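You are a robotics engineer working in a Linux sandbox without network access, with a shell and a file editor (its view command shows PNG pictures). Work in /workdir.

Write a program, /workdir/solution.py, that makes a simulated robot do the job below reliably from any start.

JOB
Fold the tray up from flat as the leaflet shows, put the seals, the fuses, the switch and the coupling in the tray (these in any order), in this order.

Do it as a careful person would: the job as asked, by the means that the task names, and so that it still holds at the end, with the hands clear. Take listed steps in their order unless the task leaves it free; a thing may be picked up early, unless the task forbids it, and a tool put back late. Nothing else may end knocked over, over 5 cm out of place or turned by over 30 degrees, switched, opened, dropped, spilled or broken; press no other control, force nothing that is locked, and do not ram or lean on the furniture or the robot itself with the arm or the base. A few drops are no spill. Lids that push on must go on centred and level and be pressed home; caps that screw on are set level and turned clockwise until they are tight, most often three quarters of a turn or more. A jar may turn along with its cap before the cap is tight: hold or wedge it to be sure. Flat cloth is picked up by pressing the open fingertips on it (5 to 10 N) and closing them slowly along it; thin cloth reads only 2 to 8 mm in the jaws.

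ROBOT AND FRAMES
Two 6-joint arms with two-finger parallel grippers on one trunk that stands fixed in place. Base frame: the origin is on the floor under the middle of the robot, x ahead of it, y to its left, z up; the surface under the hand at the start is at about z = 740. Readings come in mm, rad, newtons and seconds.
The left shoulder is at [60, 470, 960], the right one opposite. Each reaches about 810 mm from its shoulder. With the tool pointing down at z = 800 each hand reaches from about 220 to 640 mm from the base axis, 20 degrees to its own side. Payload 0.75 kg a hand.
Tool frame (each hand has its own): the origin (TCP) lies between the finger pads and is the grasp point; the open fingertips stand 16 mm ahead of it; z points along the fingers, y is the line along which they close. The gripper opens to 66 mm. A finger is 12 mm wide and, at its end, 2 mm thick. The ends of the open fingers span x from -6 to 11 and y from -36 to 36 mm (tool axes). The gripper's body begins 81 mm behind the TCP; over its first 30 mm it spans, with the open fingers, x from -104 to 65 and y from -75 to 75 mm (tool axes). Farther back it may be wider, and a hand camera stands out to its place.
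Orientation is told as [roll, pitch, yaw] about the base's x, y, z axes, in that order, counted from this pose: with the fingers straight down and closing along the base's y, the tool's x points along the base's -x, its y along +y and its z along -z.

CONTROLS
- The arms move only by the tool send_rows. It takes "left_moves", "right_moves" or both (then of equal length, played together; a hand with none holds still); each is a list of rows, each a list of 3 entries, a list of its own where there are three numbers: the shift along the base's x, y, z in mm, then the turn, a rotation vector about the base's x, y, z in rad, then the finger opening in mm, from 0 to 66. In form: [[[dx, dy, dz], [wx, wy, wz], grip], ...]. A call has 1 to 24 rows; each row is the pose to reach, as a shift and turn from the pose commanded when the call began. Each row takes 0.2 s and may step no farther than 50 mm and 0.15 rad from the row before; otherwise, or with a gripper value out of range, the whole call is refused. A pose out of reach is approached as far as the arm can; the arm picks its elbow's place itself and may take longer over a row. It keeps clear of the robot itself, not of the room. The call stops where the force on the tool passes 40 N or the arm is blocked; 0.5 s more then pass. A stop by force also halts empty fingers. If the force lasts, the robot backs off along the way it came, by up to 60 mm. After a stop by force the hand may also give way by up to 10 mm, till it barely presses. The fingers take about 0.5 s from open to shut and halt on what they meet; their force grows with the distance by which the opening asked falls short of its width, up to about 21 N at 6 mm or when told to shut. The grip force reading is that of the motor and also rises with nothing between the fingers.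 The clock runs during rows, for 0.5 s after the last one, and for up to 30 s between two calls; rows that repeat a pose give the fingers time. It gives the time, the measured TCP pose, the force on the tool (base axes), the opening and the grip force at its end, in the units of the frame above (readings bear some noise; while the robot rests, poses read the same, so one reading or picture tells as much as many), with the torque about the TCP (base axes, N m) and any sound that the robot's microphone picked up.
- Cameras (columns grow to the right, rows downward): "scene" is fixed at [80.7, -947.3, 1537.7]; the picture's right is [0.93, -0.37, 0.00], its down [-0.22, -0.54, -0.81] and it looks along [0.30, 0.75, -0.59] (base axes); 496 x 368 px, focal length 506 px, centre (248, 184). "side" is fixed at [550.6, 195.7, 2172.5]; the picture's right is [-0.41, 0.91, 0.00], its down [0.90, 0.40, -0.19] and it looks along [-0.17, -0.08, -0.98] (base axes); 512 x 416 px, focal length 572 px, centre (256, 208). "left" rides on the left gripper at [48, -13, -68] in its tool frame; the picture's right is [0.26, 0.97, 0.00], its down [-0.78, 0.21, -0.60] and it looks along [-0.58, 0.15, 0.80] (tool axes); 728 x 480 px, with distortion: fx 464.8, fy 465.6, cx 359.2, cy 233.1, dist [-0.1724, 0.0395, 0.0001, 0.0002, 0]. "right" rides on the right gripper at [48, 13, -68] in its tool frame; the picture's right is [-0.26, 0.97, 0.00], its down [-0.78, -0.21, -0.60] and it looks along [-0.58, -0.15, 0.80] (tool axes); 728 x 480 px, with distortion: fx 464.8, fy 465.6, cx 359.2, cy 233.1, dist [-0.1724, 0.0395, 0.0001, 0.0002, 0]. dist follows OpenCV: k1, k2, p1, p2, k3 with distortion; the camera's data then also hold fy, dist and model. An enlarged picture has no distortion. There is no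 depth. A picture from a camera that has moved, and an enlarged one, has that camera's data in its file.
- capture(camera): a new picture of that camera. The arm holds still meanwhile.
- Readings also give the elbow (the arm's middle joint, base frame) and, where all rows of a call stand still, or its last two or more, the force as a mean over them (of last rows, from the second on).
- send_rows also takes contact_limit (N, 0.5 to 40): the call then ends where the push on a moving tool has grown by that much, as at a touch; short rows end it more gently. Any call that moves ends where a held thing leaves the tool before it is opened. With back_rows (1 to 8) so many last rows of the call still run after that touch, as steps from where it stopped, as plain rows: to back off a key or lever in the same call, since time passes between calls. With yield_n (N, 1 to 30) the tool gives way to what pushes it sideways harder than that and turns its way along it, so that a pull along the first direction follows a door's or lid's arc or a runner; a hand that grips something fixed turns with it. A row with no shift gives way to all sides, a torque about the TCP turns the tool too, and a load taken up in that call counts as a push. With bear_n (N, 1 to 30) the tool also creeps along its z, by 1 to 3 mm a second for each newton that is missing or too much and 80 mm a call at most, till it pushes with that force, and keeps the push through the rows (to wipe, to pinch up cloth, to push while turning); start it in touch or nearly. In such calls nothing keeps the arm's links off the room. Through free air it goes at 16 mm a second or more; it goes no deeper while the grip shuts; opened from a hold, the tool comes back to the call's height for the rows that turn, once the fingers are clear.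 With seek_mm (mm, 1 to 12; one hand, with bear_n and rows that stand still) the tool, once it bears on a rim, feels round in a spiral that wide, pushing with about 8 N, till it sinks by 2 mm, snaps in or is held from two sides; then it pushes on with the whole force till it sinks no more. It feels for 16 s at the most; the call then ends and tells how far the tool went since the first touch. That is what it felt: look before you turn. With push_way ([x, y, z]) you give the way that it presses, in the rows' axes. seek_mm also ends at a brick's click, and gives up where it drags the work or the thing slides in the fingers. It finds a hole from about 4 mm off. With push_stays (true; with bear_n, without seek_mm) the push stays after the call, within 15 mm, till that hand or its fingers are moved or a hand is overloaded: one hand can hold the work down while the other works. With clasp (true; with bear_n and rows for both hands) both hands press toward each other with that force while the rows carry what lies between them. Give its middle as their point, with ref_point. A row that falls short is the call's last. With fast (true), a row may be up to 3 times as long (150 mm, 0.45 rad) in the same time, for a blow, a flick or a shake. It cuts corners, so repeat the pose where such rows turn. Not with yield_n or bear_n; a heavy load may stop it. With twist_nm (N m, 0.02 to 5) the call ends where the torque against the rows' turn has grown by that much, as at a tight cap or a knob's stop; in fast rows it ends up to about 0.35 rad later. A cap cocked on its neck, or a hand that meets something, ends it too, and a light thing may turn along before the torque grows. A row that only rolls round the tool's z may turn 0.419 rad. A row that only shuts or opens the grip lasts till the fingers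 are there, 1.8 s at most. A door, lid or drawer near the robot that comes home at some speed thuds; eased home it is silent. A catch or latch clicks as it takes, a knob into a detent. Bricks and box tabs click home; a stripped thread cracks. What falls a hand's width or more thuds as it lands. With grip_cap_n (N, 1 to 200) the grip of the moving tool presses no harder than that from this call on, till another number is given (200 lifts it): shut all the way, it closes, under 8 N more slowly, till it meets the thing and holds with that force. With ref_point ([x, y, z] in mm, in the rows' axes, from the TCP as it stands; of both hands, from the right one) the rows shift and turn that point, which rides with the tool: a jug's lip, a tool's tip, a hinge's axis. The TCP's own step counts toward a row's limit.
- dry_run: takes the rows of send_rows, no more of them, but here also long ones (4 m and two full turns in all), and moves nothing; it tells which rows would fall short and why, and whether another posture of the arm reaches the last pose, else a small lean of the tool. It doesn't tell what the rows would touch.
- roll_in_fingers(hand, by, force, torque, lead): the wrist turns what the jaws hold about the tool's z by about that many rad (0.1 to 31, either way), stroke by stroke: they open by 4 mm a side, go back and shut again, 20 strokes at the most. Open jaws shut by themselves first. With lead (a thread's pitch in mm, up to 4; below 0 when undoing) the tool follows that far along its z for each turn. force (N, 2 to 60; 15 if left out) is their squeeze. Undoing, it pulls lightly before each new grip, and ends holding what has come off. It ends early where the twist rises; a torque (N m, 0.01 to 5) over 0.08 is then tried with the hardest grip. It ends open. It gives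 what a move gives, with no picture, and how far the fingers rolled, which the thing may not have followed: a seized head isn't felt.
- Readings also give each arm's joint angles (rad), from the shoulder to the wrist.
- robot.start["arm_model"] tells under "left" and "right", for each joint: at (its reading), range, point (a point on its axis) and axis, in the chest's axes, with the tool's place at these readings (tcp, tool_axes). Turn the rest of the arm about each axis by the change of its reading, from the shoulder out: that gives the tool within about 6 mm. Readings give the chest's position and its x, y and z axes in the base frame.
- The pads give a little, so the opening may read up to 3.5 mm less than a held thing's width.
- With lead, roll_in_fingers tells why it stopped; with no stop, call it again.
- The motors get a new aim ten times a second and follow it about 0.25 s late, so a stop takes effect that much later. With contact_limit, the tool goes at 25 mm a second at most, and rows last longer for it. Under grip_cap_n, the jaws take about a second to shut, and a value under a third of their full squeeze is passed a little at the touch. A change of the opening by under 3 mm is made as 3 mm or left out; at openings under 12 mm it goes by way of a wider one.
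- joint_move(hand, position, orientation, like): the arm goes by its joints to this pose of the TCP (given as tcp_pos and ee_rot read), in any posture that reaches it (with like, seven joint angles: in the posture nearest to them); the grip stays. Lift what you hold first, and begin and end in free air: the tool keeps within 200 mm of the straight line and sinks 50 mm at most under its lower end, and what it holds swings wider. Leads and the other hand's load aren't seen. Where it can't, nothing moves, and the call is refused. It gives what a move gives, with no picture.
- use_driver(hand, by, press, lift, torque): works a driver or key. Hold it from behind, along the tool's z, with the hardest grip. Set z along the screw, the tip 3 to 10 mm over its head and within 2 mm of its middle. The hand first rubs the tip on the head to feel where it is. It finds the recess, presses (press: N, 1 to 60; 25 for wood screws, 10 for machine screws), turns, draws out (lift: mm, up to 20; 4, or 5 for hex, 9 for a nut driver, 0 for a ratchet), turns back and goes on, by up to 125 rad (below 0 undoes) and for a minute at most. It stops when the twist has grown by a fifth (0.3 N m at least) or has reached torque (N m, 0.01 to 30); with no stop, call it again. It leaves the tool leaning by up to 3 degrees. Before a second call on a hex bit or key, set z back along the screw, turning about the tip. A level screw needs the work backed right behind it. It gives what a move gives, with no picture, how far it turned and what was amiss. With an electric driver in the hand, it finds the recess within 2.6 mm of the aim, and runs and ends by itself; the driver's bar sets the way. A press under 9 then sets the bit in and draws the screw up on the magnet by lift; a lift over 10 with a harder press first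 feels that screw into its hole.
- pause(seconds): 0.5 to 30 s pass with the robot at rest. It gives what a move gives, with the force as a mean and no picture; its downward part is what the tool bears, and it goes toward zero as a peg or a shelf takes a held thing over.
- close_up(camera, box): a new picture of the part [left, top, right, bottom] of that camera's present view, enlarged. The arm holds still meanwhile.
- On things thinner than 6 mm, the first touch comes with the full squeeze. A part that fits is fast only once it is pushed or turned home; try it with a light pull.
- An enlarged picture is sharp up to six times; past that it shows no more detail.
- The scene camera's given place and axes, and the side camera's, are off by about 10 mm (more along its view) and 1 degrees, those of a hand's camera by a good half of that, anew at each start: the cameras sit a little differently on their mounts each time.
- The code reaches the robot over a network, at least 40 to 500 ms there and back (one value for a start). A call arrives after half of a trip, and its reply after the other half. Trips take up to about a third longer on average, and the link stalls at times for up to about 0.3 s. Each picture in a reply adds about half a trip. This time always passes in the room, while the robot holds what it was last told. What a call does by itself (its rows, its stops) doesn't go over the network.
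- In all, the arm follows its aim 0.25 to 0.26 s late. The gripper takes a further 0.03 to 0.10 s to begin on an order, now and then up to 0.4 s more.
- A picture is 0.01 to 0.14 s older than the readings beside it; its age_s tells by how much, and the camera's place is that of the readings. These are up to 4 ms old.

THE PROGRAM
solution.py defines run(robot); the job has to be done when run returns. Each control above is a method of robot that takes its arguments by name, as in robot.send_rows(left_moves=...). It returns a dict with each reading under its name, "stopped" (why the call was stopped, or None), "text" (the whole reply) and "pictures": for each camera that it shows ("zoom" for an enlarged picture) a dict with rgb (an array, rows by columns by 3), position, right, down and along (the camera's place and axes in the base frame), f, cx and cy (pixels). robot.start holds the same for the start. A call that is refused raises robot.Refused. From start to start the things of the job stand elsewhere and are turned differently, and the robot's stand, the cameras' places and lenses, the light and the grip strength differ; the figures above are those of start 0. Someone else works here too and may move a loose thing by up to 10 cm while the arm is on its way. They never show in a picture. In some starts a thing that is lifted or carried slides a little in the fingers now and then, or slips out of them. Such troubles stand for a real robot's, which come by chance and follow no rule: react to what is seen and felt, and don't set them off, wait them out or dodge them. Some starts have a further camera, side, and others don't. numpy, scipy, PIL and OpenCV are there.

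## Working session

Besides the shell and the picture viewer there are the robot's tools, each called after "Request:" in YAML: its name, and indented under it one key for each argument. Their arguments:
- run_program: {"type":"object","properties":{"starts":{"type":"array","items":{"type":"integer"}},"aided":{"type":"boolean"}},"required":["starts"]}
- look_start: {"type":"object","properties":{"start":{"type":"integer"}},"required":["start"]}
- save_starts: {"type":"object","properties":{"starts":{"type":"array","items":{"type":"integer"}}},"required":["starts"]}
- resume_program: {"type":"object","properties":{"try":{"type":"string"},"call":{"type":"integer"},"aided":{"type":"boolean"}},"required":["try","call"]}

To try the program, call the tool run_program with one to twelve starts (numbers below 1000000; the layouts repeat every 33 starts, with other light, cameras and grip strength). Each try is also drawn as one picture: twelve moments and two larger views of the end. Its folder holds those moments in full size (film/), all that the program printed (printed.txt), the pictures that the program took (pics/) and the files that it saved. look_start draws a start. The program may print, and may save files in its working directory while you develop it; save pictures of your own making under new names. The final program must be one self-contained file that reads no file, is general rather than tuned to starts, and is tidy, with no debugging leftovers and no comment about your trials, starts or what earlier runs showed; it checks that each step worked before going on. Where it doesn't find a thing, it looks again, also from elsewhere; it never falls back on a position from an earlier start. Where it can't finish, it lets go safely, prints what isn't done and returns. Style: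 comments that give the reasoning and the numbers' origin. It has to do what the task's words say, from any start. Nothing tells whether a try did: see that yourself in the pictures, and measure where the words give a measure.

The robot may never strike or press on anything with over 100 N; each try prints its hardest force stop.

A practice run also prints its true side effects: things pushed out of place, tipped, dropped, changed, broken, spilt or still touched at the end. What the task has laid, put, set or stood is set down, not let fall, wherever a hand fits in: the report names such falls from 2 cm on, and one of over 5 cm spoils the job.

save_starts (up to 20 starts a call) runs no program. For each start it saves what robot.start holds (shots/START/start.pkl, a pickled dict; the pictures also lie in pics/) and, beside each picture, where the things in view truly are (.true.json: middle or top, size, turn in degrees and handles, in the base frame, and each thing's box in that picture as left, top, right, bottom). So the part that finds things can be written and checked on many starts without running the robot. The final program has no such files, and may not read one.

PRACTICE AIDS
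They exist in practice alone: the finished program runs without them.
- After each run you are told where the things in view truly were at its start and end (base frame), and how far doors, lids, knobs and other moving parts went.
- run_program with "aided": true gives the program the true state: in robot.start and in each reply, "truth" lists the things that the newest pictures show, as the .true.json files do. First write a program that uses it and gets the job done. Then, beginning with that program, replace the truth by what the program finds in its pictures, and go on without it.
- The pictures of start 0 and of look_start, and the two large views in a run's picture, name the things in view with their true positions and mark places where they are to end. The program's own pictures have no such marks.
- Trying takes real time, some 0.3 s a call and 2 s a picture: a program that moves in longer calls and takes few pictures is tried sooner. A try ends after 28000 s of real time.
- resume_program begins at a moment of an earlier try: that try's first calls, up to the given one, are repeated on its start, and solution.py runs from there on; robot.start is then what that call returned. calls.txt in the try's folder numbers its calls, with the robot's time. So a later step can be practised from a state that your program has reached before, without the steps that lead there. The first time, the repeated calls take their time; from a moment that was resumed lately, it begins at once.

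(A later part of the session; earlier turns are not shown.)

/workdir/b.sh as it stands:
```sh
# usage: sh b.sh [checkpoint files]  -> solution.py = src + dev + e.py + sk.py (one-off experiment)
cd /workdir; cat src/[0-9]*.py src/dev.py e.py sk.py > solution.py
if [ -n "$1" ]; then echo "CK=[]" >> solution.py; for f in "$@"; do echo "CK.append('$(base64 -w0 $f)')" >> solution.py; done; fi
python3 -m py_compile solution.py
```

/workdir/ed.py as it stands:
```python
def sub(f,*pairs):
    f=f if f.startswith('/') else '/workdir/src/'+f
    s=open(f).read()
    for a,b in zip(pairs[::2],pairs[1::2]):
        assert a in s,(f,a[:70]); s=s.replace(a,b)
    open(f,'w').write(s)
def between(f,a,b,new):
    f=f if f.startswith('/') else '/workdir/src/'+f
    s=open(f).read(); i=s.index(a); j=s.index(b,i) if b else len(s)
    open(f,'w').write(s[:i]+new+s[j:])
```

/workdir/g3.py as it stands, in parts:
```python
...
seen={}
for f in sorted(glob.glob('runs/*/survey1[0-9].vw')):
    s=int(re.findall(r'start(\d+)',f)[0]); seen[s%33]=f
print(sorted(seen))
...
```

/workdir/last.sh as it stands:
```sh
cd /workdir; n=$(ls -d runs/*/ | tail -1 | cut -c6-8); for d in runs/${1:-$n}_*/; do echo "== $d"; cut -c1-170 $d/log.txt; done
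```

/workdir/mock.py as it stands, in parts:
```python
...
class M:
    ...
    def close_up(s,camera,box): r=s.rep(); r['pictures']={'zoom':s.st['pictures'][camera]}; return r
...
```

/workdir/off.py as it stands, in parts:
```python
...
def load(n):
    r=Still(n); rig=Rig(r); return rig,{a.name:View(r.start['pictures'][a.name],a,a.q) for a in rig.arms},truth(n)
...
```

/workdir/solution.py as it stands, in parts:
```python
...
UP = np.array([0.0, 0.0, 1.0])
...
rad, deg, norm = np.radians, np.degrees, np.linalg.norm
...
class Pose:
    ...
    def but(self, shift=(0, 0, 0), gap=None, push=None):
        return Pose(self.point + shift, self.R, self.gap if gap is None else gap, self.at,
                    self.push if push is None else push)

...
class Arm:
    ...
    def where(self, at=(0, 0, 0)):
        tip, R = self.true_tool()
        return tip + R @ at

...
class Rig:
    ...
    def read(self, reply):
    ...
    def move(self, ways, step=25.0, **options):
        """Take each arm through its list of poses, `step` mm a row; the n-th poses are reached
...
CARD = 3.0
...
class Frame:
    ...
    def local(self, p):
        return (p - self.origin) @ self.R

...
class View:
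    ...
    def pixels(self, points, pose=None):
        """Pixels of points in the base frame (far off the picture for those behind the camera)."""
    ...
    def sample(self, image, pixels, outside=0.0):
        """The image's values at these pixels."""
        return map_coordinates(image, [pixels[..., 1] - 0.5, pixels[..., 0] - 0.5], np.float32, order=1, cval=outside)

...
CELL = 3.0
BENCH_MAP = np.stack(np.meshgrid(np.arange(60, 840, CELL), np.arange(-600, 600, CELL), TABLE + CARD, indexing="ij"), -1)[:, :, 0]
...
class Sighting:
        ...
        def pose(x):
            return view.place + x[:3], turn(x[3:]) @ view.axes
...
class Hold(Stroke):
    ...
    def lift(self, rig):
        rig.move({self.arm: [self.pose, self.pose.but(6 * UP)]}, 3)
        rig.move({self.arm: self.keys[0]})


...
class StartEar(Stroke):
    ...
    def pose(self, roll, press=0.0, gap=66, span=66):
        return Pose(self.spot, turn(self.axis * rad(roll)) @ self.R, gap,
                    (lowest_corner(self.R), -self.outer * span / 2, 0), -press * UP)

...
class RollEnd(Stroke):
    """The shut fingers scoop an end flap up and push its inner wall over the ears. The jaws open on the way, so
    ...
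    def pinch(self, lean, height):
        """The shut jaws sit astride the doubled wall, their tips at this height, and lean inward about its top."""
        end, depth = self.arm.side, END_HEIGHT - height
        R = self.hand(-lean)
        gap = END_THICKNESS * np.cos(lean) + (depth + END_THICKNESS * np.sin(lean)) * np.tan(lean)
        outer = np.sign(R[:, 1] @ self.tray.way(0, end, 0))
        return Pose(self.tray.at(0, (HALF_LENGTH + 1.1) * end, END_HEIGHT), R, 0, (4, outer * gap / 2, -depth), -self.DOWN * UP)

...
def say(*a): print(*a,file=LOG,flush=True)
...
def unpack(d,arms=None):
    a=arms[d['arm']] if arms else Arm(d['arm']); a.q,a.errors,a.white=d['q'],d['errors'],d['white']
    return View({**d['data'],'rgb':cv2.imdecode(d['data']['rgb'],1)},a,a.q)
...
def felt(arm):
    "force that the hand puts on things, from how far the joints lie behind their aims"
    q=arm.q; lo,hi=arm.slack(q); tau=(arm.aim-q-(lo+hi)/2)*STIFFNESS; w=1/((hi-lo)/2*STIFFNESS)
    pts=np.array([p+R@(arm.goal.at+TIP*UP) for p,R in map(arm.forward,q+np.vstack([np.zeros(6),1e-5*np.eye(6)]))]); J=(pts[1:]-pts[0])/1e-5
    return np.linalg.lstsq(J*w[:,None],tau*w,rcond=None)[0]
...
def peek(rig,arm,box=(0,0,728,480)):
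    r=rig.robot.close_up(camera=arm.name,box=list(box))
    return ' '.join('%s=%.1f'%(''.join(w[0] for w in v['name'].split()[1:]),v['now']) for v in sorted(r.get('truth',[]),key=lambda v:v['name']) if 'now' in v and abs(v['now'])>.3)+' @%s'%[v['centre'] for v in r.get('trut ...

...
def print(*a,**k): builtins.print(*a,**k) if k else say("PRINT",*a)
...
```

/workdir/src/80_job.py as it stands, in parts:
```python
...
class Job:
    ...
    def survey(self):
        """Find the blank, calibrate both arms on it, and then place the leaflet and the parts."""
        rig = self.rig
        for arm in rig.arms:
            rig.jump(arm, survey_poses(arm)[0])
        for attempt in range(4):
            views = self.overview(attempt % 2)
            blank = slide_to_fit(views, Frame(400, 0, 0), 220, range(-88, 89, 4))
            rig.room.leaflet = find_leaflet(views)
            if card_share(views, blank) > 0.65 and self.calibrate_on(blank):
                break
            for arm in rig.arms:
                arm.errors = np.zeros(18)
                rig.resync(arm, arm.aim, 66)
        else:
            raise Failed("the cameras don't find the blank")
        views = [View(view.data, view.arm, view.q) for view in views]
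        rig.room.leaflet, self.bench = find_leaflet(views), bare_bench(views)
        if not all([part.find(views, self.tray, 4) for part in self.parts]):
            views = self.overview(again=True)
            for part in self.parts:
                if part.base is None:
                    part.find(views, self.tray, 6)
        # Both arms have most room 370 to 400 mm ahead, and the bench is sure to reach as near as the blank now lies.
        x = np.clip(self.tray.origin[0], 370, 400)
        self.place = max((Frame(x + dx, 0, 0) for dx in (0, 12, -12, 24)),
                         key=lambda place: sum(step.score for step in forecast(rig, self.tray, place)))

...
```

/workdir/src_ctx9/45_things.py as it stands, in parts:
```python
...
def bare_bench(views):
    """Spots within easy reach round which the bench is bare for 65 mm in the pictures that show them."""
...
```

View /workdir/my/a.png

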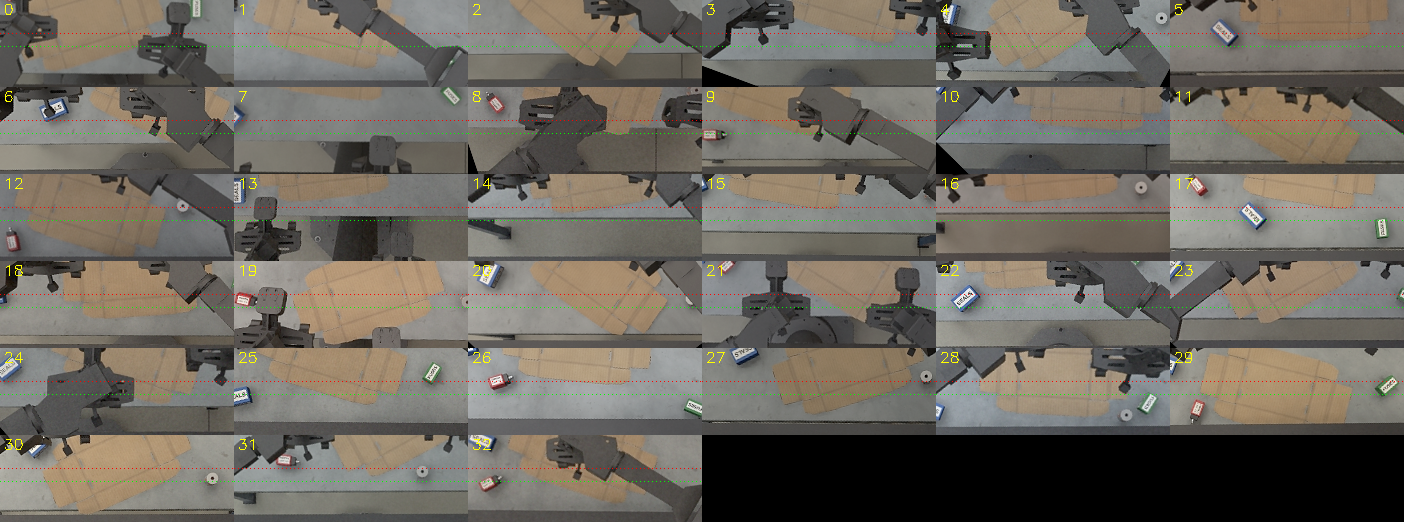

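```bash
cd /workdir && python3 - <<'EOF'
from ed import *
between('45_things.py','def bare_bench(views):',None,'''def find_bench(views):
    """Returns the x of the bench's front edge, which runs about square to the robot, and the spots
    within easy reach round which the bench is bare for 65 mm in the pictures that show them."""
    votes = 0
    for view in views:
        grey = (np.ptp(view.rgb, axis=-1) < 0.2 * view.light) & (view.light > 0.45) & ~view.warm
        votes = votes + view.sample(view.votes(grey), view.pixels(BENCH_MAP))
    bare = cv2.medianBlur((votes > 0).astype(np.uint8), 5)
    # Coming from the robot, the bench begins with the first 45 mm that are bare; the blank hides less than half of the edge.
    begins = cv2.erode(bare, np.ones((15, 1)), anchor=(0, 0))[:, abs(BENCH_MAP[0, :, 1]) < 480].argmax(0)
    clear = cv2.distanceTransform(bare, cv2.DIST_L2, 3) * CELL
    spots = BENCH_MAP[::5, ::5][clear[::5, ::5] > 65] - CARD * UP
    return BENCH_MAP[int(np.median(begins)), 0, 0], spots[(spots[:, 0] > 270) & (spots[:, 0] < 540) & (abs(spots[:, 1]) < 520)]
''')
EOF
sh b.sh; cat > g5.py <<'EOF'
import pickle,sys,glob,re
exec(open('solution.py').read()); print=builtins.print
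for f in sorted(glob.glob('runs/*/survey1[0-9].vw')):
    s=int(re.findall(r'start(\d+)',f)[0])
    d=pickle.load(open(f,'rb')); cks=glob.glob(f[:f.rindex('/')]+'/ck*.pk')
    arms=None
    if cks:
        c=pickle.load(open(cks[0],'rb'))
        for v in d['views']: v['errors']=c['arms'][v['arm']=='right']['errors']
    views=[unpack(v) for v in d['views']]
    votes=0
    for view in views:
        grey = (np.ptp(view.rgb, axis=-1) < 0.2 * view.light) & (view.light > 0.45) & ~view.warm
        votes = votes + view.sample(view.votes(grey), view.pixels(BENCH_MAP))
    bare = cv2.medianBlur((votes > 0).astype(np.uint8), 5)
    b=cv2.erode(bare, np.ones((15, 1)), anchor=(0, 0))[:, abs(BENCH_MAP[0, :, 1]) < 480].argmax(0)*3+60
    print(s%33,s,bool(cks),find_bench(views)[0],b[5::20])
EOF
python3 g5.py | sort -n
cat > sk.py <<'EOF'
def setup(job):
    job.UNTIL=1
    def close(self, rig, hold):
        arm, clicks = self.arm, rig.clicks; T=self.tray; o=hold.arm
        def show(t):
            g=arm.goal; say(t,'at',T.local(arm.where()),'want',T.local(g.tip),'felt',T.R.T@felt(arm),'gap',arm.gap,'F %.0f %.0f'%(arm.force,o.force),'\n      ',' '.join(x for x in peek(rig,arm).split() if x[0]!='r'))
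        def go(ps,t,step=30,**k):
            try: rig.move({arm: ps}, step,**k)
            except Failed as e: say('  stop',str(e)[:60])
            show(t)
        go([self.pose(*angles) for angles in self.closing] + [self.pinch(0, self.LOW)] * 3,'closed')
        rig.robot.close_up(camera='scene',box=[180,100,330,212])
        go([arm.goal]*4,'cap',grip_cap_n=5)
        for f in (12,17,22): go([self.pinch(0,self.LOW).but(push=-f*UP)]*2,'push%d'%f)
        go([self.pinch(0,self.LOW)]*3,'cap12',grip_cap_n=12)
        h=T.local(arm.where())[2]
        for lean in (6,12,18): go(self.pinch(rad(lean),max(h,12)),lean,4)
        hold.lift(rig)
    RollEnd.close=close
EOF
sed -i 's/rig.room.leaflet, self.bench = find_leaflet(views), bare_bench(views)/rig.room.leaflet, (rig.room.front, self.bench) = find_leaflet(views), find_bench(views)/' src/80_job.py
sh b.sh runs/073_start38/ck480.pk
```

```text
2 2 True 246.0 [252 252 252 249 249  72  72  72  60  60 249 246 246 246 246 246]
2 35 True 246.0 [252 252 252 249 249  87  72  63  60  60 246 246 246 246 246 246]
2 35 True 246.0 [252 252 252 249 249  93  72  69  60  60 246 246 246 246 246 246]
3 3 True 249.0 [249 249 249 249 249 252 252  63  60  66  60 252 252 252 255 255]
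3 36 True 249.0 [249 249 249 249 249 111  90  75  60  60  60 252 252 252 252 252]
3 36 True 249.0 [249 249 249 249 249 114  93  78  66  60  60 252 252 252 252 252]
4 37 True 201.0 [204 204 204 204  60  60  60  60  60  60 438 201 204 198 198 201]
5 38 True 207.0 [207 207 207 126  84  75  72  63  60  60  60 207 207 207 207 207]
6 39 True 243.0 [246 246 246 456  99  78  60  60  60  60  60 246 246 243 243 243]
7 40 True 240.0 [249 249 249 246 246  96  78  60  60  60 243 243 240 240 327 240]
8 41 True 294.0 [303 303 303 303 300 507  96  78  72  69  60  60 402 294 294 294]
14 14 True 294.0 [306 303 303 303 300 300  63  72  60  60  60 297 294 294 294 294]
14 47 True 288.0 [306 303 300 300 300 114  93  75  60  60  60  60 291 291 291 291]
14 47 True 291.0 [303 300 300 300 300 114  96  75  60  60  60  60 291 291 291 291]
20 53 True 201.0 [201 201 201 198  93  60  60  60  60  60 207 204 204 204 204 207]
24 24 True 78.0 [246 246 246 246 105  84  66  60  60  60  60  60  60  60 252 252]
24 57 True 246.0 [249 249 249 249 246 495 516  60  60  60  63  60  60  60 252 252]
24 57 True 249.0 [249 249 249 249 249 495 102  66  66  66  60  60  60  60 252 252]
26 59 True 171.0 [177 174 240 177 117  96  78  60  60  60 174 174 171 174 174 174]
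28 61 True 171.0 [168 174 171  99  78  60  60  60  60  60 180 180 180 183 276 183]
31 64 True 87.0 [243 243 243 243  99  78  60  60  60  60  60  60  60 240 240 240]
```

Request:
resume_program:
  try: "073_start38"
  call: 480
  aided: true

```text
start 38: the program ran to its end; ended at 1069 s after 36 calls; force stops 0; side effects: none; picture: runs/076_start38/film.png
truly, at the start (base frame, mm): tray middle [411.0, -79.0, 741.0], turned -90.0 degrees; seals middle [314.0, 186.0, 751.0], turned -134.0 degrees; tray inside top [415.0, -79.0, 743.0], turned -90.0 degrees; fuses middle [548.0, -260.0, 750.0], turned -157.0 degrees; switch middle [495.0, 145.0, 752.0], turned -74.0 degrees; coupling middle [394.0, -505.0, 755.0], turned -46.0 degrees; tray left front ear middle [320.0, 56.0, 741.0], turned to 0.0 degrees (shut 90.0, open 0.0); tray left outer wall middle [411.0, 56.0, 741.0], turned to 0.0 degrees (shut 90.0, open 0.0); tray left wall top middle [411.0, 86.0, 741.0], turned to 0.0 degrees (shut 90.0, open 0.0); tray left inner wall middle [411.0, 115.0, 741.0], turned to 0.0 degrees (shut 90.0, open 0.0); tray front wall middle [318.0, -79.0, 741.0], turned to 0.0 degrees (shut 90.0, open 0.0); tray left back ear middle [503.0, 56.0, 741.0], turned to 0.0 degrees (shut 90.0, open 0.0); tray back wall middle [505.0, -79.0, 741.0], turned to 0.0 degrees (shut 90.0, open 0.0); tray right front ear middle [320.0, -213.0, 741.0], turned to 0.0 degrees (shut 90.0, open 0.0); tray right wall top middle [412.0, -244.0, 741.0], turned to 0.0 degrees (shut 90.0, open 0.0); tray right outer wall middle [412.0, -214.0, 741.0], turned to 0.0 degrees (shut 90.0, open 0.0)
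truly, at the end (base frame, mm): tray middle [404.0, -6.0, 741.0], turned -91.0 degrees; seals middle [281.0, 345.0, 751.0], turned -179.0 degrees; tray inside top [408.0, -6.0, 743.0], turned -91.0 degrees; fuses middle [519.0, -376.0, 750.0], turned 180.0 degrees; switch middle [530.0, 408.0, 752.0], turned 1.0 degrees; coupling middle [394.0, -505.0, 755.0], turned -46.0 degrees; tray right inner wall middle [400.0, -200.0, 743.0], turned to 0.4 degrees (shut 90.0, open 0.0); tray left wall top middle [406.0, 136.0, 786.0], turned to 32.6 degrees (shut 90.0, open 0.0); tray right wall top middle [400.0, -170.0, 742.0], turned to 0.7 degrees (shut 90.0, open 0.0); tray left inner wall middle [406.0, 113.0, 801.0], turned to 70.5 degrees (shut 90.0, open 0.0); tray right front ear middle [359.0, -115.0, 771.0], turned to 80.1 degrees (shut 90.0, open 0.0); tray left front ear middle [364.0, 105.0, 771.0], turned to 80.8 degrees (shut 90.0, open 0.0); tray right outer wall middle [401.0, -141.0, 742.0], turned to 0.6 degrees (shut 90.0, open 0.0); tray left outer wall middle [406.0, 119.0, 762.0], turned to 51.1 degrees (shut 90.0, open 0.0); tray right back ear middle [442.0, -117.0, 770.0], turned to 78.6 degrees (shut 90.0, open 0.0); tray left back ear middle [446.0, 103.0, 770.0], turned to 81.8 degrees (shut 90.0, open 0.0)
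truly, parts that move: tray left front ear turns from 90 (shut) to 0 (open) degrees: 0 at the start, -40.7 to 153.2 on the way, 80.8 at the end; tray left outer wall turns from 90 (shut) to 0 (open) degrees: 0 at the start, 0 to 92.9 on the way, 51.1 at the end; tray left wall top turns from 90 (shut) to 0 (open) degrees: 0 at the start, 0 to 60.2 on the way, 32.6 at the end; tray left inner wall turns from 90 (shut) to 0 (open) degrees: 0 at the start, 0 to 121.2 on the way, 70.5 at the end; tray front wall turns from 90 (shut) to 0 (open) degrees: 0 at the start, 0 to 150.9 on the way, 80.4 at the end; tray left back ear turns from 90 (shut) to 0 (open) degrees: 0 at the start, -11.9 to 147 on the way, 81.8 at the end; tray back wall turns from 90 (shut) to 0 (open) degrees: 0 at the start, 0 to 90.2 on the way, 83.2 at the end; tray right front ear turns from 90 (shut) to 0 (open) degrees: 0 at the start, -40.7 to 152.8 on the way, 80.1 at the end
```

```bash
cd /workdir; sh last.sh
```

```text
== runs/076_start38/
480 roll an end wall over the ears l 6
closed at [ 4.7 99.2 24.3] want [  4.  104.6  12. ] felt [  3.1  -0.2 -11.3] gap 21.1 F 14 23 
       bw=81.2 fw=80.9 lbe=89.4 lfe=89.4 liw=112.4 low=89.3 lwt=46.0 @[[393.0, -1.0, 741.0]]
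cap at [  4.9 100.1  23.6] want [  4.  104.6  12. ] felt [ 1.9  0.2 -9.7] gap 19.8 F 4 23 
       bw=81.9 fw=81.9 lbe=89.5 lfe=89.5 liw=111.7 low=89.4 lwt=49.8 @[[393.0, -1.0, 741.0]]
   !! STOP call 493 send_rows stopped in row 2 (left hand): the held thing left the tool; the commanded pose is now the measured one
  stop stopped in row 2 (left hand): the held thing left the tool; 
push12 at [ -0.6 103.9   3.4] want [ -0.6 103.9   3.4] felt [-0.1  0.3 -9.2] gap 15.6 F 5 4 
       bw=82.7 fw=82.7 lbe=89.9 lfe=89.9 liw=119.9 low=90.3 lwt=53.0 @[[392.0, 0.0, 741.0]]
push17 at [ -0.8 106.    3.7] want [  4.  104.6  12. ] felt [ -3.5   6.9 -11.6] gap 14.1 F 9 0 
       bw=82.8 fw=82.8 lbe=89.9 lfe=89.9 liw=120.1 low=90.4 lwt=53.5 @[[393.0, 2.0, 741.0]]
push22 at [ -0.8 106.2   3.7] want [  4.  104.6  12. ] felt [ -0.7   3.2 -20.3] gap 14.1 F 13 1 
       bw=82.8 fw=82.8 lbe=89.9 lfe=89.9 liw=120.0 low=90.4 lwt=53.5 @[[393.0, 2.0, 741.0]]
cap12 at [  2.5 108.1   8. ] want [  4.  104.6  12. ] felt [ 1.8 -1.8  1.9] gap 8.8 F 13 4 
       bw=82.9 fw=82.9 lbe=90.0 lfe=90.0 liw=121.1 low=90.5 lwt=58.2 @[[395.0, 2.0, 744.0]]
6 at [  4.2 108.7  11. ] want [  4.  106.8  11.5] felt [-0.  -1.4 -1.3] gap 8.8 F 19 4 
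       bw=83.1 fw=83.1 lbe=90.0 lfe=90.0 liw=119.3 low=90.5 lwt=60.2 @[[395.0, 2.0, 745.0]]
12 at [  5.9 109.3  13.5] want [  4. 109.  11.] felt [-0.6 -1.3  0.4] gap 11.0 F 22 5 
       bw=83.1 fw=83.1 lbe=90.0 lfe=90.0 liw=119.3 low=90.5 lwt=60.1 @[[396.0, 2.0, 746.0]]
18 at [  7.  111.3  14.6] want [  4.  111.2  10.4] felt [-3.5  0.5  4.8] gap 15.6 F 23 4 
       bw=83.2 fw=83.2 lbe=90.0 lfe=90.0 liw=119.4 low=90.5 lwt=60.1 @[[397.0, 1.0, 746.0]]
    409 -6 -1 o+=50 t+=14 i+=90 | 0.96 err -1.9 0.0 -0.1 t+ true 33 i+ true 70
undone ['fold the tray', 'put the switch in the tray', 'put the seals in the tray', 'put the fuses in the tray', 'put the coupling in the tray'] calls 516 t 1069 real 114
```

```bash
cd /workdir && ls && wc -l src/*.py && cat b.sh && cat sk.py | head -50
```

```text
__pycache__
a1.py
a2.py
a3.py
a4.py
a5.py
a6.py
a7.py
a8.py
b.sh
c1.py
c2.py
c3.py
c4.py
c5.py
c6.py
d1.py
d10.py
d2.py
d3.py
d4.py
d5.py
d6.py
d7.py
d8.py
d9.py
e.py
ed.py
f1.py
f2.py
g1.py
g2.py
g3.py
g4.py
g5.py
kin.py
last.sh
lay.py
leaf33.pkl
lib0.py
log.txt
mock.py
mont.py
my
off.py
p1.py
pics
runs
shots
sk.py
solution.py
src
src_ctx5
src_ctx6
src_ctx9
start0
t.py
top.py
truth33.pkl
vis.py
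    69 src/10_math.py
   119 src/20_arm.py
    46 src/25_room.py
   223 src/30_rig.py
   100 src/35_tray.py
   257 src/40_vision.py
   149 src/45_things.py
    46 src/50_survey.py
   132 src/55_track.py
   458 src/60_fold.py
   138 src/65_plan.py
   128 src/70_parts.py
   223 src/80_job.py
    11 src/90_run.py
    49 src/dev.py
  2148 total
# usage: sh b.sh [checkpoint files]  -> solution.py = src + dev + e.py + sk.py (one-off experiment)
cd /workdir; cat src/[0-9]*.py src/dev.py e.py sk.py > solution.py
if [ -n "$1" ]; then echo "CK=[]" >> solution.py; for f in "$@"; do echo "CK.append('$(base64 -w0 $f)')" >> solution.py; done; fi
python3 -m py_compile solution.py
def setup(job):
    job.UNTIL=1
    def close(self, rig, hold):
        arm, clicks = self.arm, rig.clicks; T=self.tray; o=hold.arm
        def show(t):
            g=arm.goal; say(t,'at',T.local(arm.where()),'want',T.local(g.tip),'felt',T.R.T@felt(arm),'gap',arm.gap,'F %.0f %.0f'%(arm.force,o.force),'\n      ',' '.join(x for x in peek(rig,arm).split() if x[0]!='r'))
        def go(ps,t,step=30,**k):
            try: rig.move({arm: ps}, step,**k)
            except Failed as e: say('  stop',str(e)[:60])
            show(t)
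        go([self.pose(*angles) for angles in self.closing] + [self.pinch(0, self.LOW)] * 3,'closed')
        rig.robot.close_up(camera='scene',box=[180,100,330,212])
        go([arm.goal]*4,'cap',grip_cap_n=5)
        for f in (12,17,22): go([self.pinch(0,self.LOW).but(push=-f*UP)]*2,'push%d'%f)
        go([self.pinch(0,self.LOW)]*3,'cap12',grip_cap_n=12)
        h=T.local(arm.where())[2]
        for lean in (6,12,18): go(self.pinch(rad(lean),max(h,12)),lean,4)
        hold.lift(rig)
    RollEnd.close=close
```

```bash
cd /workdir && cat src/60_fold.py
```

```text
# ---------------------------------------------------------------- folding strokes

YIELD = 15.0  # degrees up to which a crease springs all the way back


def kept(bend):
    """The angle that a crease keeps after it was bent this far."""
    return 0.62 * (bend - YIELD)


class Stroke:
    """One way for one hand to do a step: its key poses (the first in free air), the card's points at each of
    them, whether the fingers are meant to touch that card, and a cost (in mm of clearance) for being second best."""
    card, touches, cost = (), True, 0.0


def lowest_corner(R):
    """The tool x of that corner of a fingertip (which spans x = -1 to 9) that is lowest."""
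    return 4 - 5 * np.clip(R[2, 0] * 20, -1, 1)


class Hold(Stroke):
    """The shut fingers pin a flat panel to the bench, leaning out of the other hand's way."""

    PRESS = 18.0  # N; with the joints' friction on top, much more trips the robot's 40 N stop
    touches = False

    def __init__(self, arm, tray, spot, lean, spin, card):
        R = tray.hand((0, -arm.side * np.sin(lean), -np.cos(lean)), (0, arm.side, 0)) @ rot_z(spin)
        self.arm, self.pose = arm, Pose(tray.at(*spot, CARD), R, 0, (lowest_corner(R), 0, 0))
        self.keys, self.card = [self.pose.but(85 * UP), self.pose.but(push=-self.PRESS * UP)], [(), card]
        self.cost = 10 * lean + abs(spin) + abs(spot[1]) / 6 * (abs(spot[1]) < HALF_LENGTH)

    def press(self, rig):
        rig.travel(self.arm, self.keys[0])
        rig.move({self.arm: self.pose.but(7 * UP)}, 15)
        rig.move({self.arm: [self.pose, self.keys[1]]}, 3)
        self.eased = 0
        self.ease(rig, 30)

    def ease(self, rig, limit):
        """Keep the reading under this limit. The motors can slacken by some 10 N before the joints' friction lets the press fall."""
        arm, cut = self.arm, min(self.arm.force - limit + 2, 12 - self.eased)
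        if arm.force > limit and cut > 0:
            self.eased += cut
            rig.play({arm: [(arm.aim - arm.give(arm.goal_q, self.pose.but(push=-cut * UP)), arm.goal, arm.goal_q, arm.lag)]})

    def lift(self, rig):
        rig.move({self.arm: [self.pose, self.pose.but(6 * UP)]}, 3)
        rig.move({self.arm: self.keys[0]})


def floor_holds(arm, tray, x, ys, card):
    return [Hold(arm, tray, (x, y * arm.side), lean, spin, card)
            for y in ys for lean in (0.2, 0.4, 0.55, 0.7) for spin in (0, np.pi / 2, -np.pi / 2, np.pi)]


class StartEar(Stroke):
    """The flat blank offers only its 3 mm edge. One finger presses next to an ear's crease, the other
    squeezes the ear's end, and the hand rolls about the first: friction takes the ear along."""

    PRESS, SQUEEZE = 17.0, 5.0  # N; the ear needs 0.7 N, and a harder squeeze pops the soft pad off the edge
    LEVEL, ROLL = -2.2, 32.0    # degrees; the first puts the outer fingertip just over the bench
    WIDTH = 62.5

    def __init__(self, arm, tray, side, lean, flip):
        self.arm, self.ear = arm, ("ear", side, arm.side)
        self.spot, self.axis = tray.at(88 * side, EAR_CREASE * arm.side, CARD), tray.way(arm.side, 0, 0)
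        # The hand leans, if it must, along the crease toward its shoulder.
        back = self.axis * np.sign(self.axis @ (arm.shoulder - self.spot))
        self.R = tool_axes(-np.cos(lean) * UP - np.sin(lean) * back, flip * back)
        self.outer = np.sign(self.R[:, 1] @ tray.way(0, arm.side, 0))
        self.keys = [self.pose(self.LEVEL).but(80 * UP)] + [self.pose(a, self.PRESS) for a in np.linspace(self.LEVEL, self.ROLL, 4)]
        self.cost = 20 * abs(lean)

    def pose(self, roll, press=0.0, gap=66, span=66):
        return Pose(self.spot, turn(self.axis * rad(roll)) @ self.R, gap,
                    (lowest_corner(self.R), -self.outer * span / 2, 0), -press * UP)

    def work(self, rig):
        arm, roll = self.arm, self.LEVEL
        rig.travel(arm, self.keys[0])
        rig.move({arm: self.pose(roll).but(8 * UP)})
        rig.settle(arm, 1.0, axes=(0, 1))
        rig.move({arm: [self.pose(roll), self.keys[1]]}, 3)
        rig.move({arm: [self.pose(roll, self.PRESS, 0, self.WIDTH)] * 6}, grip_cap_n=self.SQUEEZE)
        while roll < self.ROLL and arm.gap > self.WIDTH - 14:
            roll = min(roll + 12, self.ROLL)
            rig.move({arm: self.pose(roll, self.PRESS, 0, self.WIDTH)}, 6)
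        # Open and roll back before rising, or the outer finger hooks the ear.
        rig.move({arm: [self.pose(roll, 0, 0, arm.gap), self.pose(roll, 0, 66, arm.gap).but(3 * UP)]}, 8)
        rig.move({arm: [self.pose(roll).but(3 * UP), self.pose(self.LEVEL).but(5 * UP)]}, 12)
        rig.move({arm: self.keys[0]})


def ear_starts(arm, tray, side):
    return [StartEar(arm, tray, side, lean, flip) for lean in (0, 0.15, -0.15, 0.3, -0.3, 0.45) for flip in (1, -1)]


def dragging(tray, goal, lift):
    """The motion, as a turn and a shift for t from 0 to 1, that slides the tray to another place."""
    def motion(t):
        now = Frame(*tray.numbers + np.clip(1.5 * t - 0.25, 0, 1) * (goal.numbers - tray.numbers))
        R = now.R @ tray.R.T
        return R, now.origin - R @ tray.origin + lift * min(1, 6 * t, 0.15 + 6 * (1 - t)) * UP
    return motion


def tipping(tray, panel, angle):
    """The motion that tips the tray about a panel's crease while that panel lies still."""
    _, crease, out = CREASES[panel]

    def motion(t):
        R = turn(tray.way(np.cross(UP, out)) * rad(angle * t))
        return R, tray.at(crease) - R @ tray.at(crease)
    return motion


class Grip(Stroke):
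    """The jaws take hold of the card and move the tray."""

    def __init__(self, arm, pose, width, squeeze, motion, card, entry=None):
        self.arm, self.pose, self.width, self.squeeze, self.motion = arm, pose, width, squeeze, motion
        self.entry, self.done = entry or pose, 0   # done: how far the motion has gone
        self.keys = [self.entry.but(70 * UP)] + [self.moved(t, pose.gap) for t in np.linspace(0, 1, 4)]
        self.card = [()] + [card @ R.T + shift for R, shift in map(motion, np.linspace(0, 1, 4))]

    def moved(self, t, gap=0):
        R, shift = self.motion(t)
        return Pose(R @ self.pose.point + shift, R @ self.pose.R, gap, self.pose.at)

    def holds(self):
        return self.width - 4 < self.arm.gap < self.width + 4

    def arrive(self, rig):
        rig.move({self.arm: self.entry}, 4)
        rig.settle(self.arm, 1.0)

    def take(self, rig):
        arm = self.arm
        rig.travel(arm, self.keys[0])
        rig.move({arm: self.entry.but(20 * UP)})
        rig.settle(arm, 1.0)
        self.arrive(rig)
        rig.move({arm: [self.pose] + [self.moved(0)] * 4}, 6, grip_cap_n=5)
        rig.move({arm: [self.moved(0)] * 2}, grip_cap_n=self.squeeze)
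        return self.holds()

    def carry(self, rig, start, end):
        rig.move({self.arm: [self.moved(t) for t in np.linspace(start, end, 13)[1:]]}, 10)
        self.done = end

    def let_go(self, rig):
        open_ = self.arm.goal.but(gap=self.pose.gap)
        rig.move({self.arm: [open_] * 3})
        self.leave(rig)
        rig.move({self.arm: open_.but(70 * UP)}, 15)

    def leave(self, rig):
        pass


def gripping(arm, tray, lean, flip):
    """Tool axes for jaws that close across the tray, leaning toward their own end of it."""
    return tray.hand((0, -arm.side * np.sin(lean), -np.cos(lean)), (0, flip * arm.side, 0))


class EarGrip(Grip):
    """A started ear stands clear of the end wall beside it, so the jaws can take it by its two side edges.
    The slit between the two is a little narrower than a fingertip, which jams there if it is too low."""

    OVER = 2.2  # mm over the end wall; where the jaws take it, the ear's edge is 3 to 6 mm over it

    def __init__(self, arm, tray, side, lean, flip, motion, card):
        R = gripping(arm, tray, lean, flip)
        pose = Pose(tray.at(92.5 * side, (134 + 15 * lean) * arm.side, CARD + self.OVER), R, 62, (lowest_corner(R), 0, 0))
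        super().__init__(arm, pose, 45, 11, motion, card)
        self.tray, self.cost = tray, 20 * abs(lean)

    def arrive(self, rig):
        """The cameras give the height only to 2 mm, so the inner finger feels for the end wall."""
        arm = self.arm
        rig.move({arm: self.pose.but(-(self.OVER + 2.5) * UP)}, 3)
        self.pose = self.pose.but(np.clip(arm.where(self.pose.at)[2] - TABLE - CARD, -2.5, 2.5) * UP)
        rig.move({arm: self.pose}, 3)
        rig.settle(arm, 0.6, axes=(2,))

    def leave(self, rig):
        """If the blank rises with the open jaws, it is put back, and the other hand holds it down."""
        arm, low = self.arm, self.arm.goal
        before = rig.look(arm)
        rig.move({arm: low.but(30 * UP)}, 15)
        if came_along(before, rig.look(arm), low.tip):
            rig.move({arm: low}, 8)
            R, shift = self.motion(self.done)
            tray = Frame(*(R @ self.tray.origin + shift)[:2], self.tray.yaw + rotvec(R)[2], self.tray.folds)
            _, strokes = rig.choose([self], floor_holds(rig.other(arm), tray, 0, (-30, 10, 50), tray.card_points()))
            if not strokes:
                raise Failed("the blank sticks to a finger")
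            strokes[1].press(rig)
            rig.move({arm: low.but(30 * UP)}, 8)
            strokes[1].lift(rig)


def ear_grips(arm, tray, side, motion):
    card = tray.card_points()
    return [EarGrip(arm, tray, side, lean, flip, motion, card) for lean in (0, 0.15, 0.3, -0.15) for flip in (1, -1)]


def wall_grips(arm, tray, side, motion):
    grips, card = [], tray.card_points()
    for y, lean, flip in itertools.product((45, 80), (0.1, 0.3, 0.5, 0.7), (1, -1)):
        pose = Pose(tray.on(("wall", side), side * (WALL_EDGE - 9), y * arm.side, CARD / 2), gripping(arm, tray, lean, flip), 30, (4, 0, -8))
        grips.append(Grip(arm, pose, 2, 15, motion, card))
        grips[-1].cost = 10 * lean + y / 20
    return grips


def tipped_points(tray, panel, motion):
    """Points on the rims of all that rises while this panel is pinned."""
    def rises(name):
        return name is None or name != panel and rises(CREASES[name][0])
    rims = np.vstack([tray.on(name, RIMS[name]) for name in SHAPES if rises(name)])
    points = np.vstack([rims @ R.T + shift for R, shift in map(motion, (0, 0.5, 1))])
    return points[points[:, 2] > TABLE + 8]


def drag(grip, rig):
    if grip.take(rig):
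        grip.carry(rig, 0, 1)
    grip.let_go(rig)


def tip_up(grip, rig, hold):
    """A crease is too stiff to be bent by friction on a flat panel's edge. So one hand pins the panel and
    the other tips the rest of the tray up: that gives the crease a set, and the panel stands off the bench."""
    if grip.take(rig):
        hold.press(rig)
        grip.carry(rig, 0, 1)
        grip.carry(rig, 1, 0.4)
        hold.lift(rig)
        grip.carry(rig, 0.4, 0.02)
    grip.let_go(rig)


class PushWall(Stroke):
    """One open finger, slanted like a ramp, takes a long wall round its crease. An ear that was started would
    prop itself on the end wall from 100 degrees on, so the other finger bends it back while the wall is upright."""

    RAMP, GAP, DEPTH = 0.2, 50.0, 11.0
    FORCE, PRELOAD = 4.0, 3.0  # N: what bends the crease, and the push toward it that keeps the edge on the ramp
    UPRIGHT = 92.0

    def __init__(self, arm, tray, side, y, lean, flip, bend):
        self.arm, self.tray, self.side, self.y, self.bend = arm, tray, side, y, bend
        self.wall = "wall", side
        self.start = deg(tray.folds[self.wall])
        self.R = turn(tray.way(0, side * self.RAMP, 0)) @ gripping(arm, tray, lean, flip)
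        self.finger = vec(lowest_corner(self.R), np.sign(self.R[:, 1] @ tray.way(side, 0, 0)) * self.GAP / 2, 0)
        self.swing = [self.swung(a) for a in vec(0, 1, 2, 3, 3, 2, 1, 0) * np.pi / 6] if bent_in(tray, side, arm.side) else []
        way = ([(a, self.pose(a)) for a in (self.start, (self.start + self.UPRIGHT) / 2)] + [(self.UPRIGHT, pose) for pose in self.swing[1:4]]
               + [(a, self.pose(a)) for a in (self.UPRIGHT, (self.UPRIGHT + bend) / 2, bend)])
        self.keys = [self.pose(self.start, 9).but(75 * UP)] + [pose for _, pose in way]
        self.card = [()] + [tray.card_points([{self.wall: a}]) for a, _ in way]
        self.cost = 10 * lean + abs(y) / 12

    def swung(self, angle):
        """The hand has rolled about the finger that holds the wall up; a quarter turn bends the ear 25 degrees out."""
        upright, outer = self.pose(self.UPRIGHT), np.sign(self.finger[1])
        R = self.R @ rot_z(angle * outer * np.sign(self.R[:, 0] @ self.tray.way(0, self.arm.side, 0)))
        aside = self.tray.way(self.side * (np.cos(angle) + 5 * np.sin(angle)), 0, 0)   # a fingertip is 2 by 10 mm
        return Pose(upright.point + aside - 6 * np.sin(angle) * UP, R, self.GAP, (4, outer * (self.GAP / 2 + 1), 0), upright.push)

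    def pose(self, angle, off=0.0):
        tray = self.tray.folded({self.wall: angle})
        R = tray.panel(self.wall)[0]
        load = 0 if off else np.clip((angle - self.start) / YIELD, 0, 1)
        push = load * (self.FORCE * R[:, 2] - self.PRELOAD * np.clip((70 - angle) / 30, 0, 1) * self.side * R[:, 0])
        if angle < 90 - deg(self.RAMP):
            # The wall's edge rides on the finger's face, above the tip,
            depth = min(self.DEPTH + 8 * load * np.clip((75 - angle) / 25, 0, 1), (WALL_EDGE - HALF_WIDTH) * np.sin(rad(angle)) - 2)
            return Pose(tray.on(self.wall, self.side * (WALL_EDGE + off), self.y, 0), self.R, self.GAP, self.finger - depth * UP, push)
        # and later the tip bears on the wall's back.
        return Pose(tray.on(self.wall, self.side * (WALL_EDGE - self.DEPTH), self.y, -off), self.R, self.GAP, self.finger, push)

    def reached(self):
        x, _, z = self.tray.local(self.arm.where(self.finger)) - (self.side * HALF_WIDTH, 0, CARD / 2)
        return deg(np.arctan2(z, self.side * x) + CARD / 2 / np.hypot(x, z))

    def work(self, rig, hold):
        arm = self.arm
        hold.press(rig)
        rig.travel(arm, self.keys[0])
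        rig.move({arm: self.pose(self.start, 9)}, 15)
        rig.move({arm: [self.pose(a) for a in np.linspace(self.start, self.UPRIGHT, 19)]}, 4)
        if self.swing:
            rig.move({arm: self.swing})
        aim = min(124, self.bend)
        rig.move({arm: [self.pose(a) for a in np.linspace(self.UPRIGHT, aim, 9)]}, 4)
        # From here on the ears bear on the end walls, which lifts the floor against the other hand.
        while aim < self.bend + 28 and self.reached() < self.bend - 1.5 and arm.force < 30:
            hold.ease(rig, 30)
            aim += np.clip(self.bend - self.reached(), 3, 12)
            rig.move({arm: self.pose(aim)}, 3)
        rest = kept(self.bend) - 8
        rig.move({arm: [self.pose(a, 0.1) for a in np.arange(self.bend - 10, rest, -10)] + [self.pose(rest, 12)]}, 10)
        rig.move({arm: arm.goal.but(60 * UP)})
        hold.lift(rig)


def bent_in(tray, side, end):
    return tray.angle("ear", side, end) > 5


def wall_pushes(arm, tray, side, ys, bend):
    return [PushWall(arm, tray, side, y * arm.side, lean, flip, bend) for y in ys for lean in (0.1, 0.3, 0.5) for flip in (1, -1)]


def ear_turns(arm, tray, side, bend):
    """Pushed from behind, an ear tilts its wall inward and digs into the end wall; so the jaws take it by its
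    faces and turn with it. They hold it 48 mm out, where the inner finger still fits beside the wall at the end.
    Where the wrist can't roll that far, the open jaws come down already turned by `lead` degrees.
    The wall leans out a little meanwhile, which keeps the ear off the floor, and as it would stay
    that way, it is last pulled upright by pressing the ear down."""
    ear, wall, spot = ("ear", side, arm.side), ("wall", side), (side * 98, arm.side * 153, CARD / 2)
    grips = []
    for lead, flip in itertools.product((0, 20, 35), (1, -1)):
        start = deg(tray.folds[ear]) + lead
        R0, shift0 = tray.folded({ear: start}).panel(ear)

        def motion(t, start=start, R0=R0, shift0=shift0):
            R, shift = tray.folded({ear: np.interp(t, (0, 2 / 3, 0.89), (start, bend, kept(bend))),
                                    wall: np.interp(t, (0, 0.2, 0.86, 0.97), (tray.angle(*wall), 85.5, 85.5, 95))}).panel(ear)
            return R @ R0.T, shift - R @ R0.T @ shift0
        R = tool_axes(-side * R0[:, 0], flip * R0[:, 1])
        grips.append(Grip(arm, Pose(R0 @ spot + shift0, R, 36, (4, 0, 0)), 2, 8, motion, np.zeros((0, 3)),
                          Pose(tray.on(ear, spot), R, 36, (4, 0, 0))))
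        grips[-1].cost = lead / 5
    return grips


def turn_ear(grip, rig, hold):
    hold.press(rig)
    if grip.take(rig):
        for third in range(3):
            grip.carry(rig, third / 3, (third + 1) / 3)
    grip.let_go(rig)
    hold.lift(rig)


class RollEnd(Stroke):
    """The shut fingers scoop an end flap up and push its inner wall over the ears. The jaws open on the way, so
    that one finger backs the outer wall while the tip of the other takes the inner wall down, and then close on both."""

    WIDE = 47.0  # the opening at which both fingers first touch
    LOW = 12.0   # the tabs scrape over the floor at the end, and jam unless they are pushed from this low
    DOWN = 7.0   # N: the outer pad rubs down the outer wall while the jaws close

    def __init__(self, arm, tray, lean, tilt, flip):
        self.arm, self.tray, self.lean, self.tilt, self.flip = arm, tray, lean, tilt, flip
        end = arm.side
        outer, curl = tray.angle("outer", end), tray.angle("top", end) + tray.angle("inner", end)
        # The flap's way, as pairs of the outer wall's angle and the curl of the other two creases (180 is home).
        if curl > 45:
            # A flap that has sprung back half curled is taken between the open jaws.
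            first = self.pose(outer, curl)
            entry = Pose(first.point + 14 * UP, first.R, 66, (4, 33 * np.sign(first.at[1]), 0))
            curl = min(curl + 12, 160)
            self.scoop, self.closing = [], [(angle, curl) for angle in np.linspace(outer, 90, 5)]
        else:
            # Till it stands, the outer wall leaves the other two creases an eighth of the bend.
            entry, curl = Pose(tray.at(0, (INNER_EDGE + 14) * end, 8), self.hand(lean), 0, (4, 0, 0)), 47
            self.scoop, self.closing = [(angle, angle / 7.3) for angle in np.linspace(4, 90, 21)] + [(90, c) for c in range(17, 48, 5)], []
        self.closing += [(90, c) for c in np.arange(curl + 7, 181, 7)]
        self.keys = ([entry.but(80 * UP), entry] + [self.pose(*angles) for angles in self.scoop[1::9] + self.closing[::7]]
                     + [self.pinch(rad(lean), self.LOW) for lean in (0, 12)])
        self.cost = 20 * abs(tilt) + 20 * (0.75 - lean)

    def hand(self, lean):
        return turn(self.tray.way(0, self.tilt, 0)) @ self.tray.hand((0, -self.arm.side * np.sin(lean), -np.cos(lean)), (self.flip, 0, 0))

    def pose(self, outer, curl):
        end, slope = self.arm.side, outer + curl
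        top = np.clip(curl - 13, curl / 2, 99)  # the top crease gives first, till the top lies on the ears
        tray = self.tray.folded({("outer", end): outer, ("top", end): top, ("inner", end): curl - top})
        point = tray.on(("inner", end), 0, (INNER_CREASE + np.interp(curl, (60, 150), (33, 43))) * end, 0)
        point[2] = max(point[2], TABLE + self.LOW * (curl > 90))
        lean = min(self.lean, np.interp(curl, (60, 90, 110, 125), (self.lean, 0.38, 0.1, 0)) + rad(90 - outer))
        across = 1 + (point - tray.at(0, HALF_LENGTH * end, CARD / 2)) @ tray.panel(("outer", end))[0][:, 2]
        gap = across / np.sin(rad(outer) + lean) if curl > 60 else np.interp(slope, (55, 85), (0, self.WIDE))
        R = self.hand(lean)
        # It takes 1 N to raise the outer wall and 3 N to curl the rest; once both fingers touch, only their rubbing is left.
        push = (tray.panel(("inner", end))[0][:, 2] * np.interp(slope, (15, 40, 95, 115, 150, 180), (0, 1, 1, 3, 3, 0))
                - UP * np.interp(slope, (150, 180, 230), (0, 3, self.DOWN)))
        return Pose(point, R, gap, (4, -np.sign(R[:, 1] @ self.tray.way(0, end, 0)) * gap / 2, 0), push)

    def pinch(self, lean, height):
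        """The shut jaws sit astride the doubled wall, their tips at this height, and lean inward about its top."""
        end, depth = self.arm.side, END_HEIGHT - height
        R = self.hand(-lean)
        gap = END_THICKNESS * np.cos(lean) + (depth + END_THICKNESS * np.sin(lean)) * np.tan(lean)
        outer = np.sign(R[:, 1] @ self.tray.way(0, end, 0))
        return Pose(self.tray.at(0, (HALF_LENGTH + 1.1) * end, END_HEIGHT), R, 0, (4, outer * gap / 2, -depth), -self.DOWN * UP)

    def work(self, rig, hold):
        arm = self.arm
        hold.press(rig)
        rig.travel(arm, self.keys[0])
        rig.move({arm: [self.keys[1]] + [self.pose(*angles) for angles in self.scoop]}, 12, grip_cap_n=200)
        try:
            self.close(rig, hold)
        finally:
            # Only the widest opening lets go of a flap that springs back; the hand rises as the inner finger swings down.
            slack = Pose(*arm.true_tool())
            rig.move({arm: [slack] * 2 + [slack.but(4 * UP, 30)] + [slack.but(10 * UP, 66)] * 4})
            rig.move({arm: slack.but(80 * UP, 66)}, 15)

    def close(self, rig, hold):
        arm, clicks = self.arm, rig.clicks
        # In one call: between two, the robot would take the closing fold for a thing that slips out.
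        rig.move({arm: [self.pose(*angles) for angles in self.closing] + [self.pinch(0, self.LOW)] * 3}, 30)
        hold.lift(rig)
        # The tabs now stand over their slots. Leaning the jaws levers them down.
        rig.move({arm: [arm.goal] * 3}, grip_cap_n=12)
        height = max(self.tray.local(arm.where())[2], self.LOW - 3)
        for lean in (4, 8, 12) * (arm.gap < 18):
            if rig.clicks < clicks + 2:
                rig.move({arm: self.pinch(rad(lean), height)}, 4)


def end_rolls(arm, tray):
    return [RollEnd(arm, tray, lean, tilt, flip) for lean in (0.75, 0.6) for tilt in (0, -0.2, 0.2) for flip in (1, -1)]


class PressEnd(Stroke):
    """The shut fingertips press on top of a doubled wall: that clicks its tabs if they haven't yet, and squares the fold."""

    PRESS = 17.0  # N; the tabs take about 5

    def __init__(self, arm, tray, tilt, spin):
        self.arm = arm
        R = turn(tray.way(0, tilt, 0)) @ tray.hand(-UP, (0, 1, 0)) @ rot_z(spin)
        self.top = Pose(tray.at(0, (HALF_LENGTH - 4) * arm.side, END_HEIGHT + 2.5), R, 0, (4, 0, 0))
        self.keys = [self.top.but(70 * UP), self.top.but(push=-self.PRESS * UP)]
        self.cost = 20 * abs(tilt) + 5 * abs(np.sin(spin))   # best with the tips' breadth across the wall

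    def work(self, rig):
        arm, top = self.arm, self.top
        rig.travel(arm, self.keys[0])
        rig.move({arm: [top.but(28 * UP), top.but(8 * UP)]}, 15)
        rig.settle(arm, 0.8, axes=(0, 1))
        rig.move({arm: [top] + [top.but(push=-share * self.PRESS * UP) for share in (0.3, 0.6, 0.8, 1, 1)]}, 3)
        rig.move({arm: [top, top.but(8 * UP)]}, 3)
        rig.move({arm: self.keys[0]})


def end_presses(arm, tray):
    return [PressEnd(arm, tray, tilt, spin) for tilt in (0, -0.2, 0.2) for spin in np.arange(4) * np.pi / 2]
```

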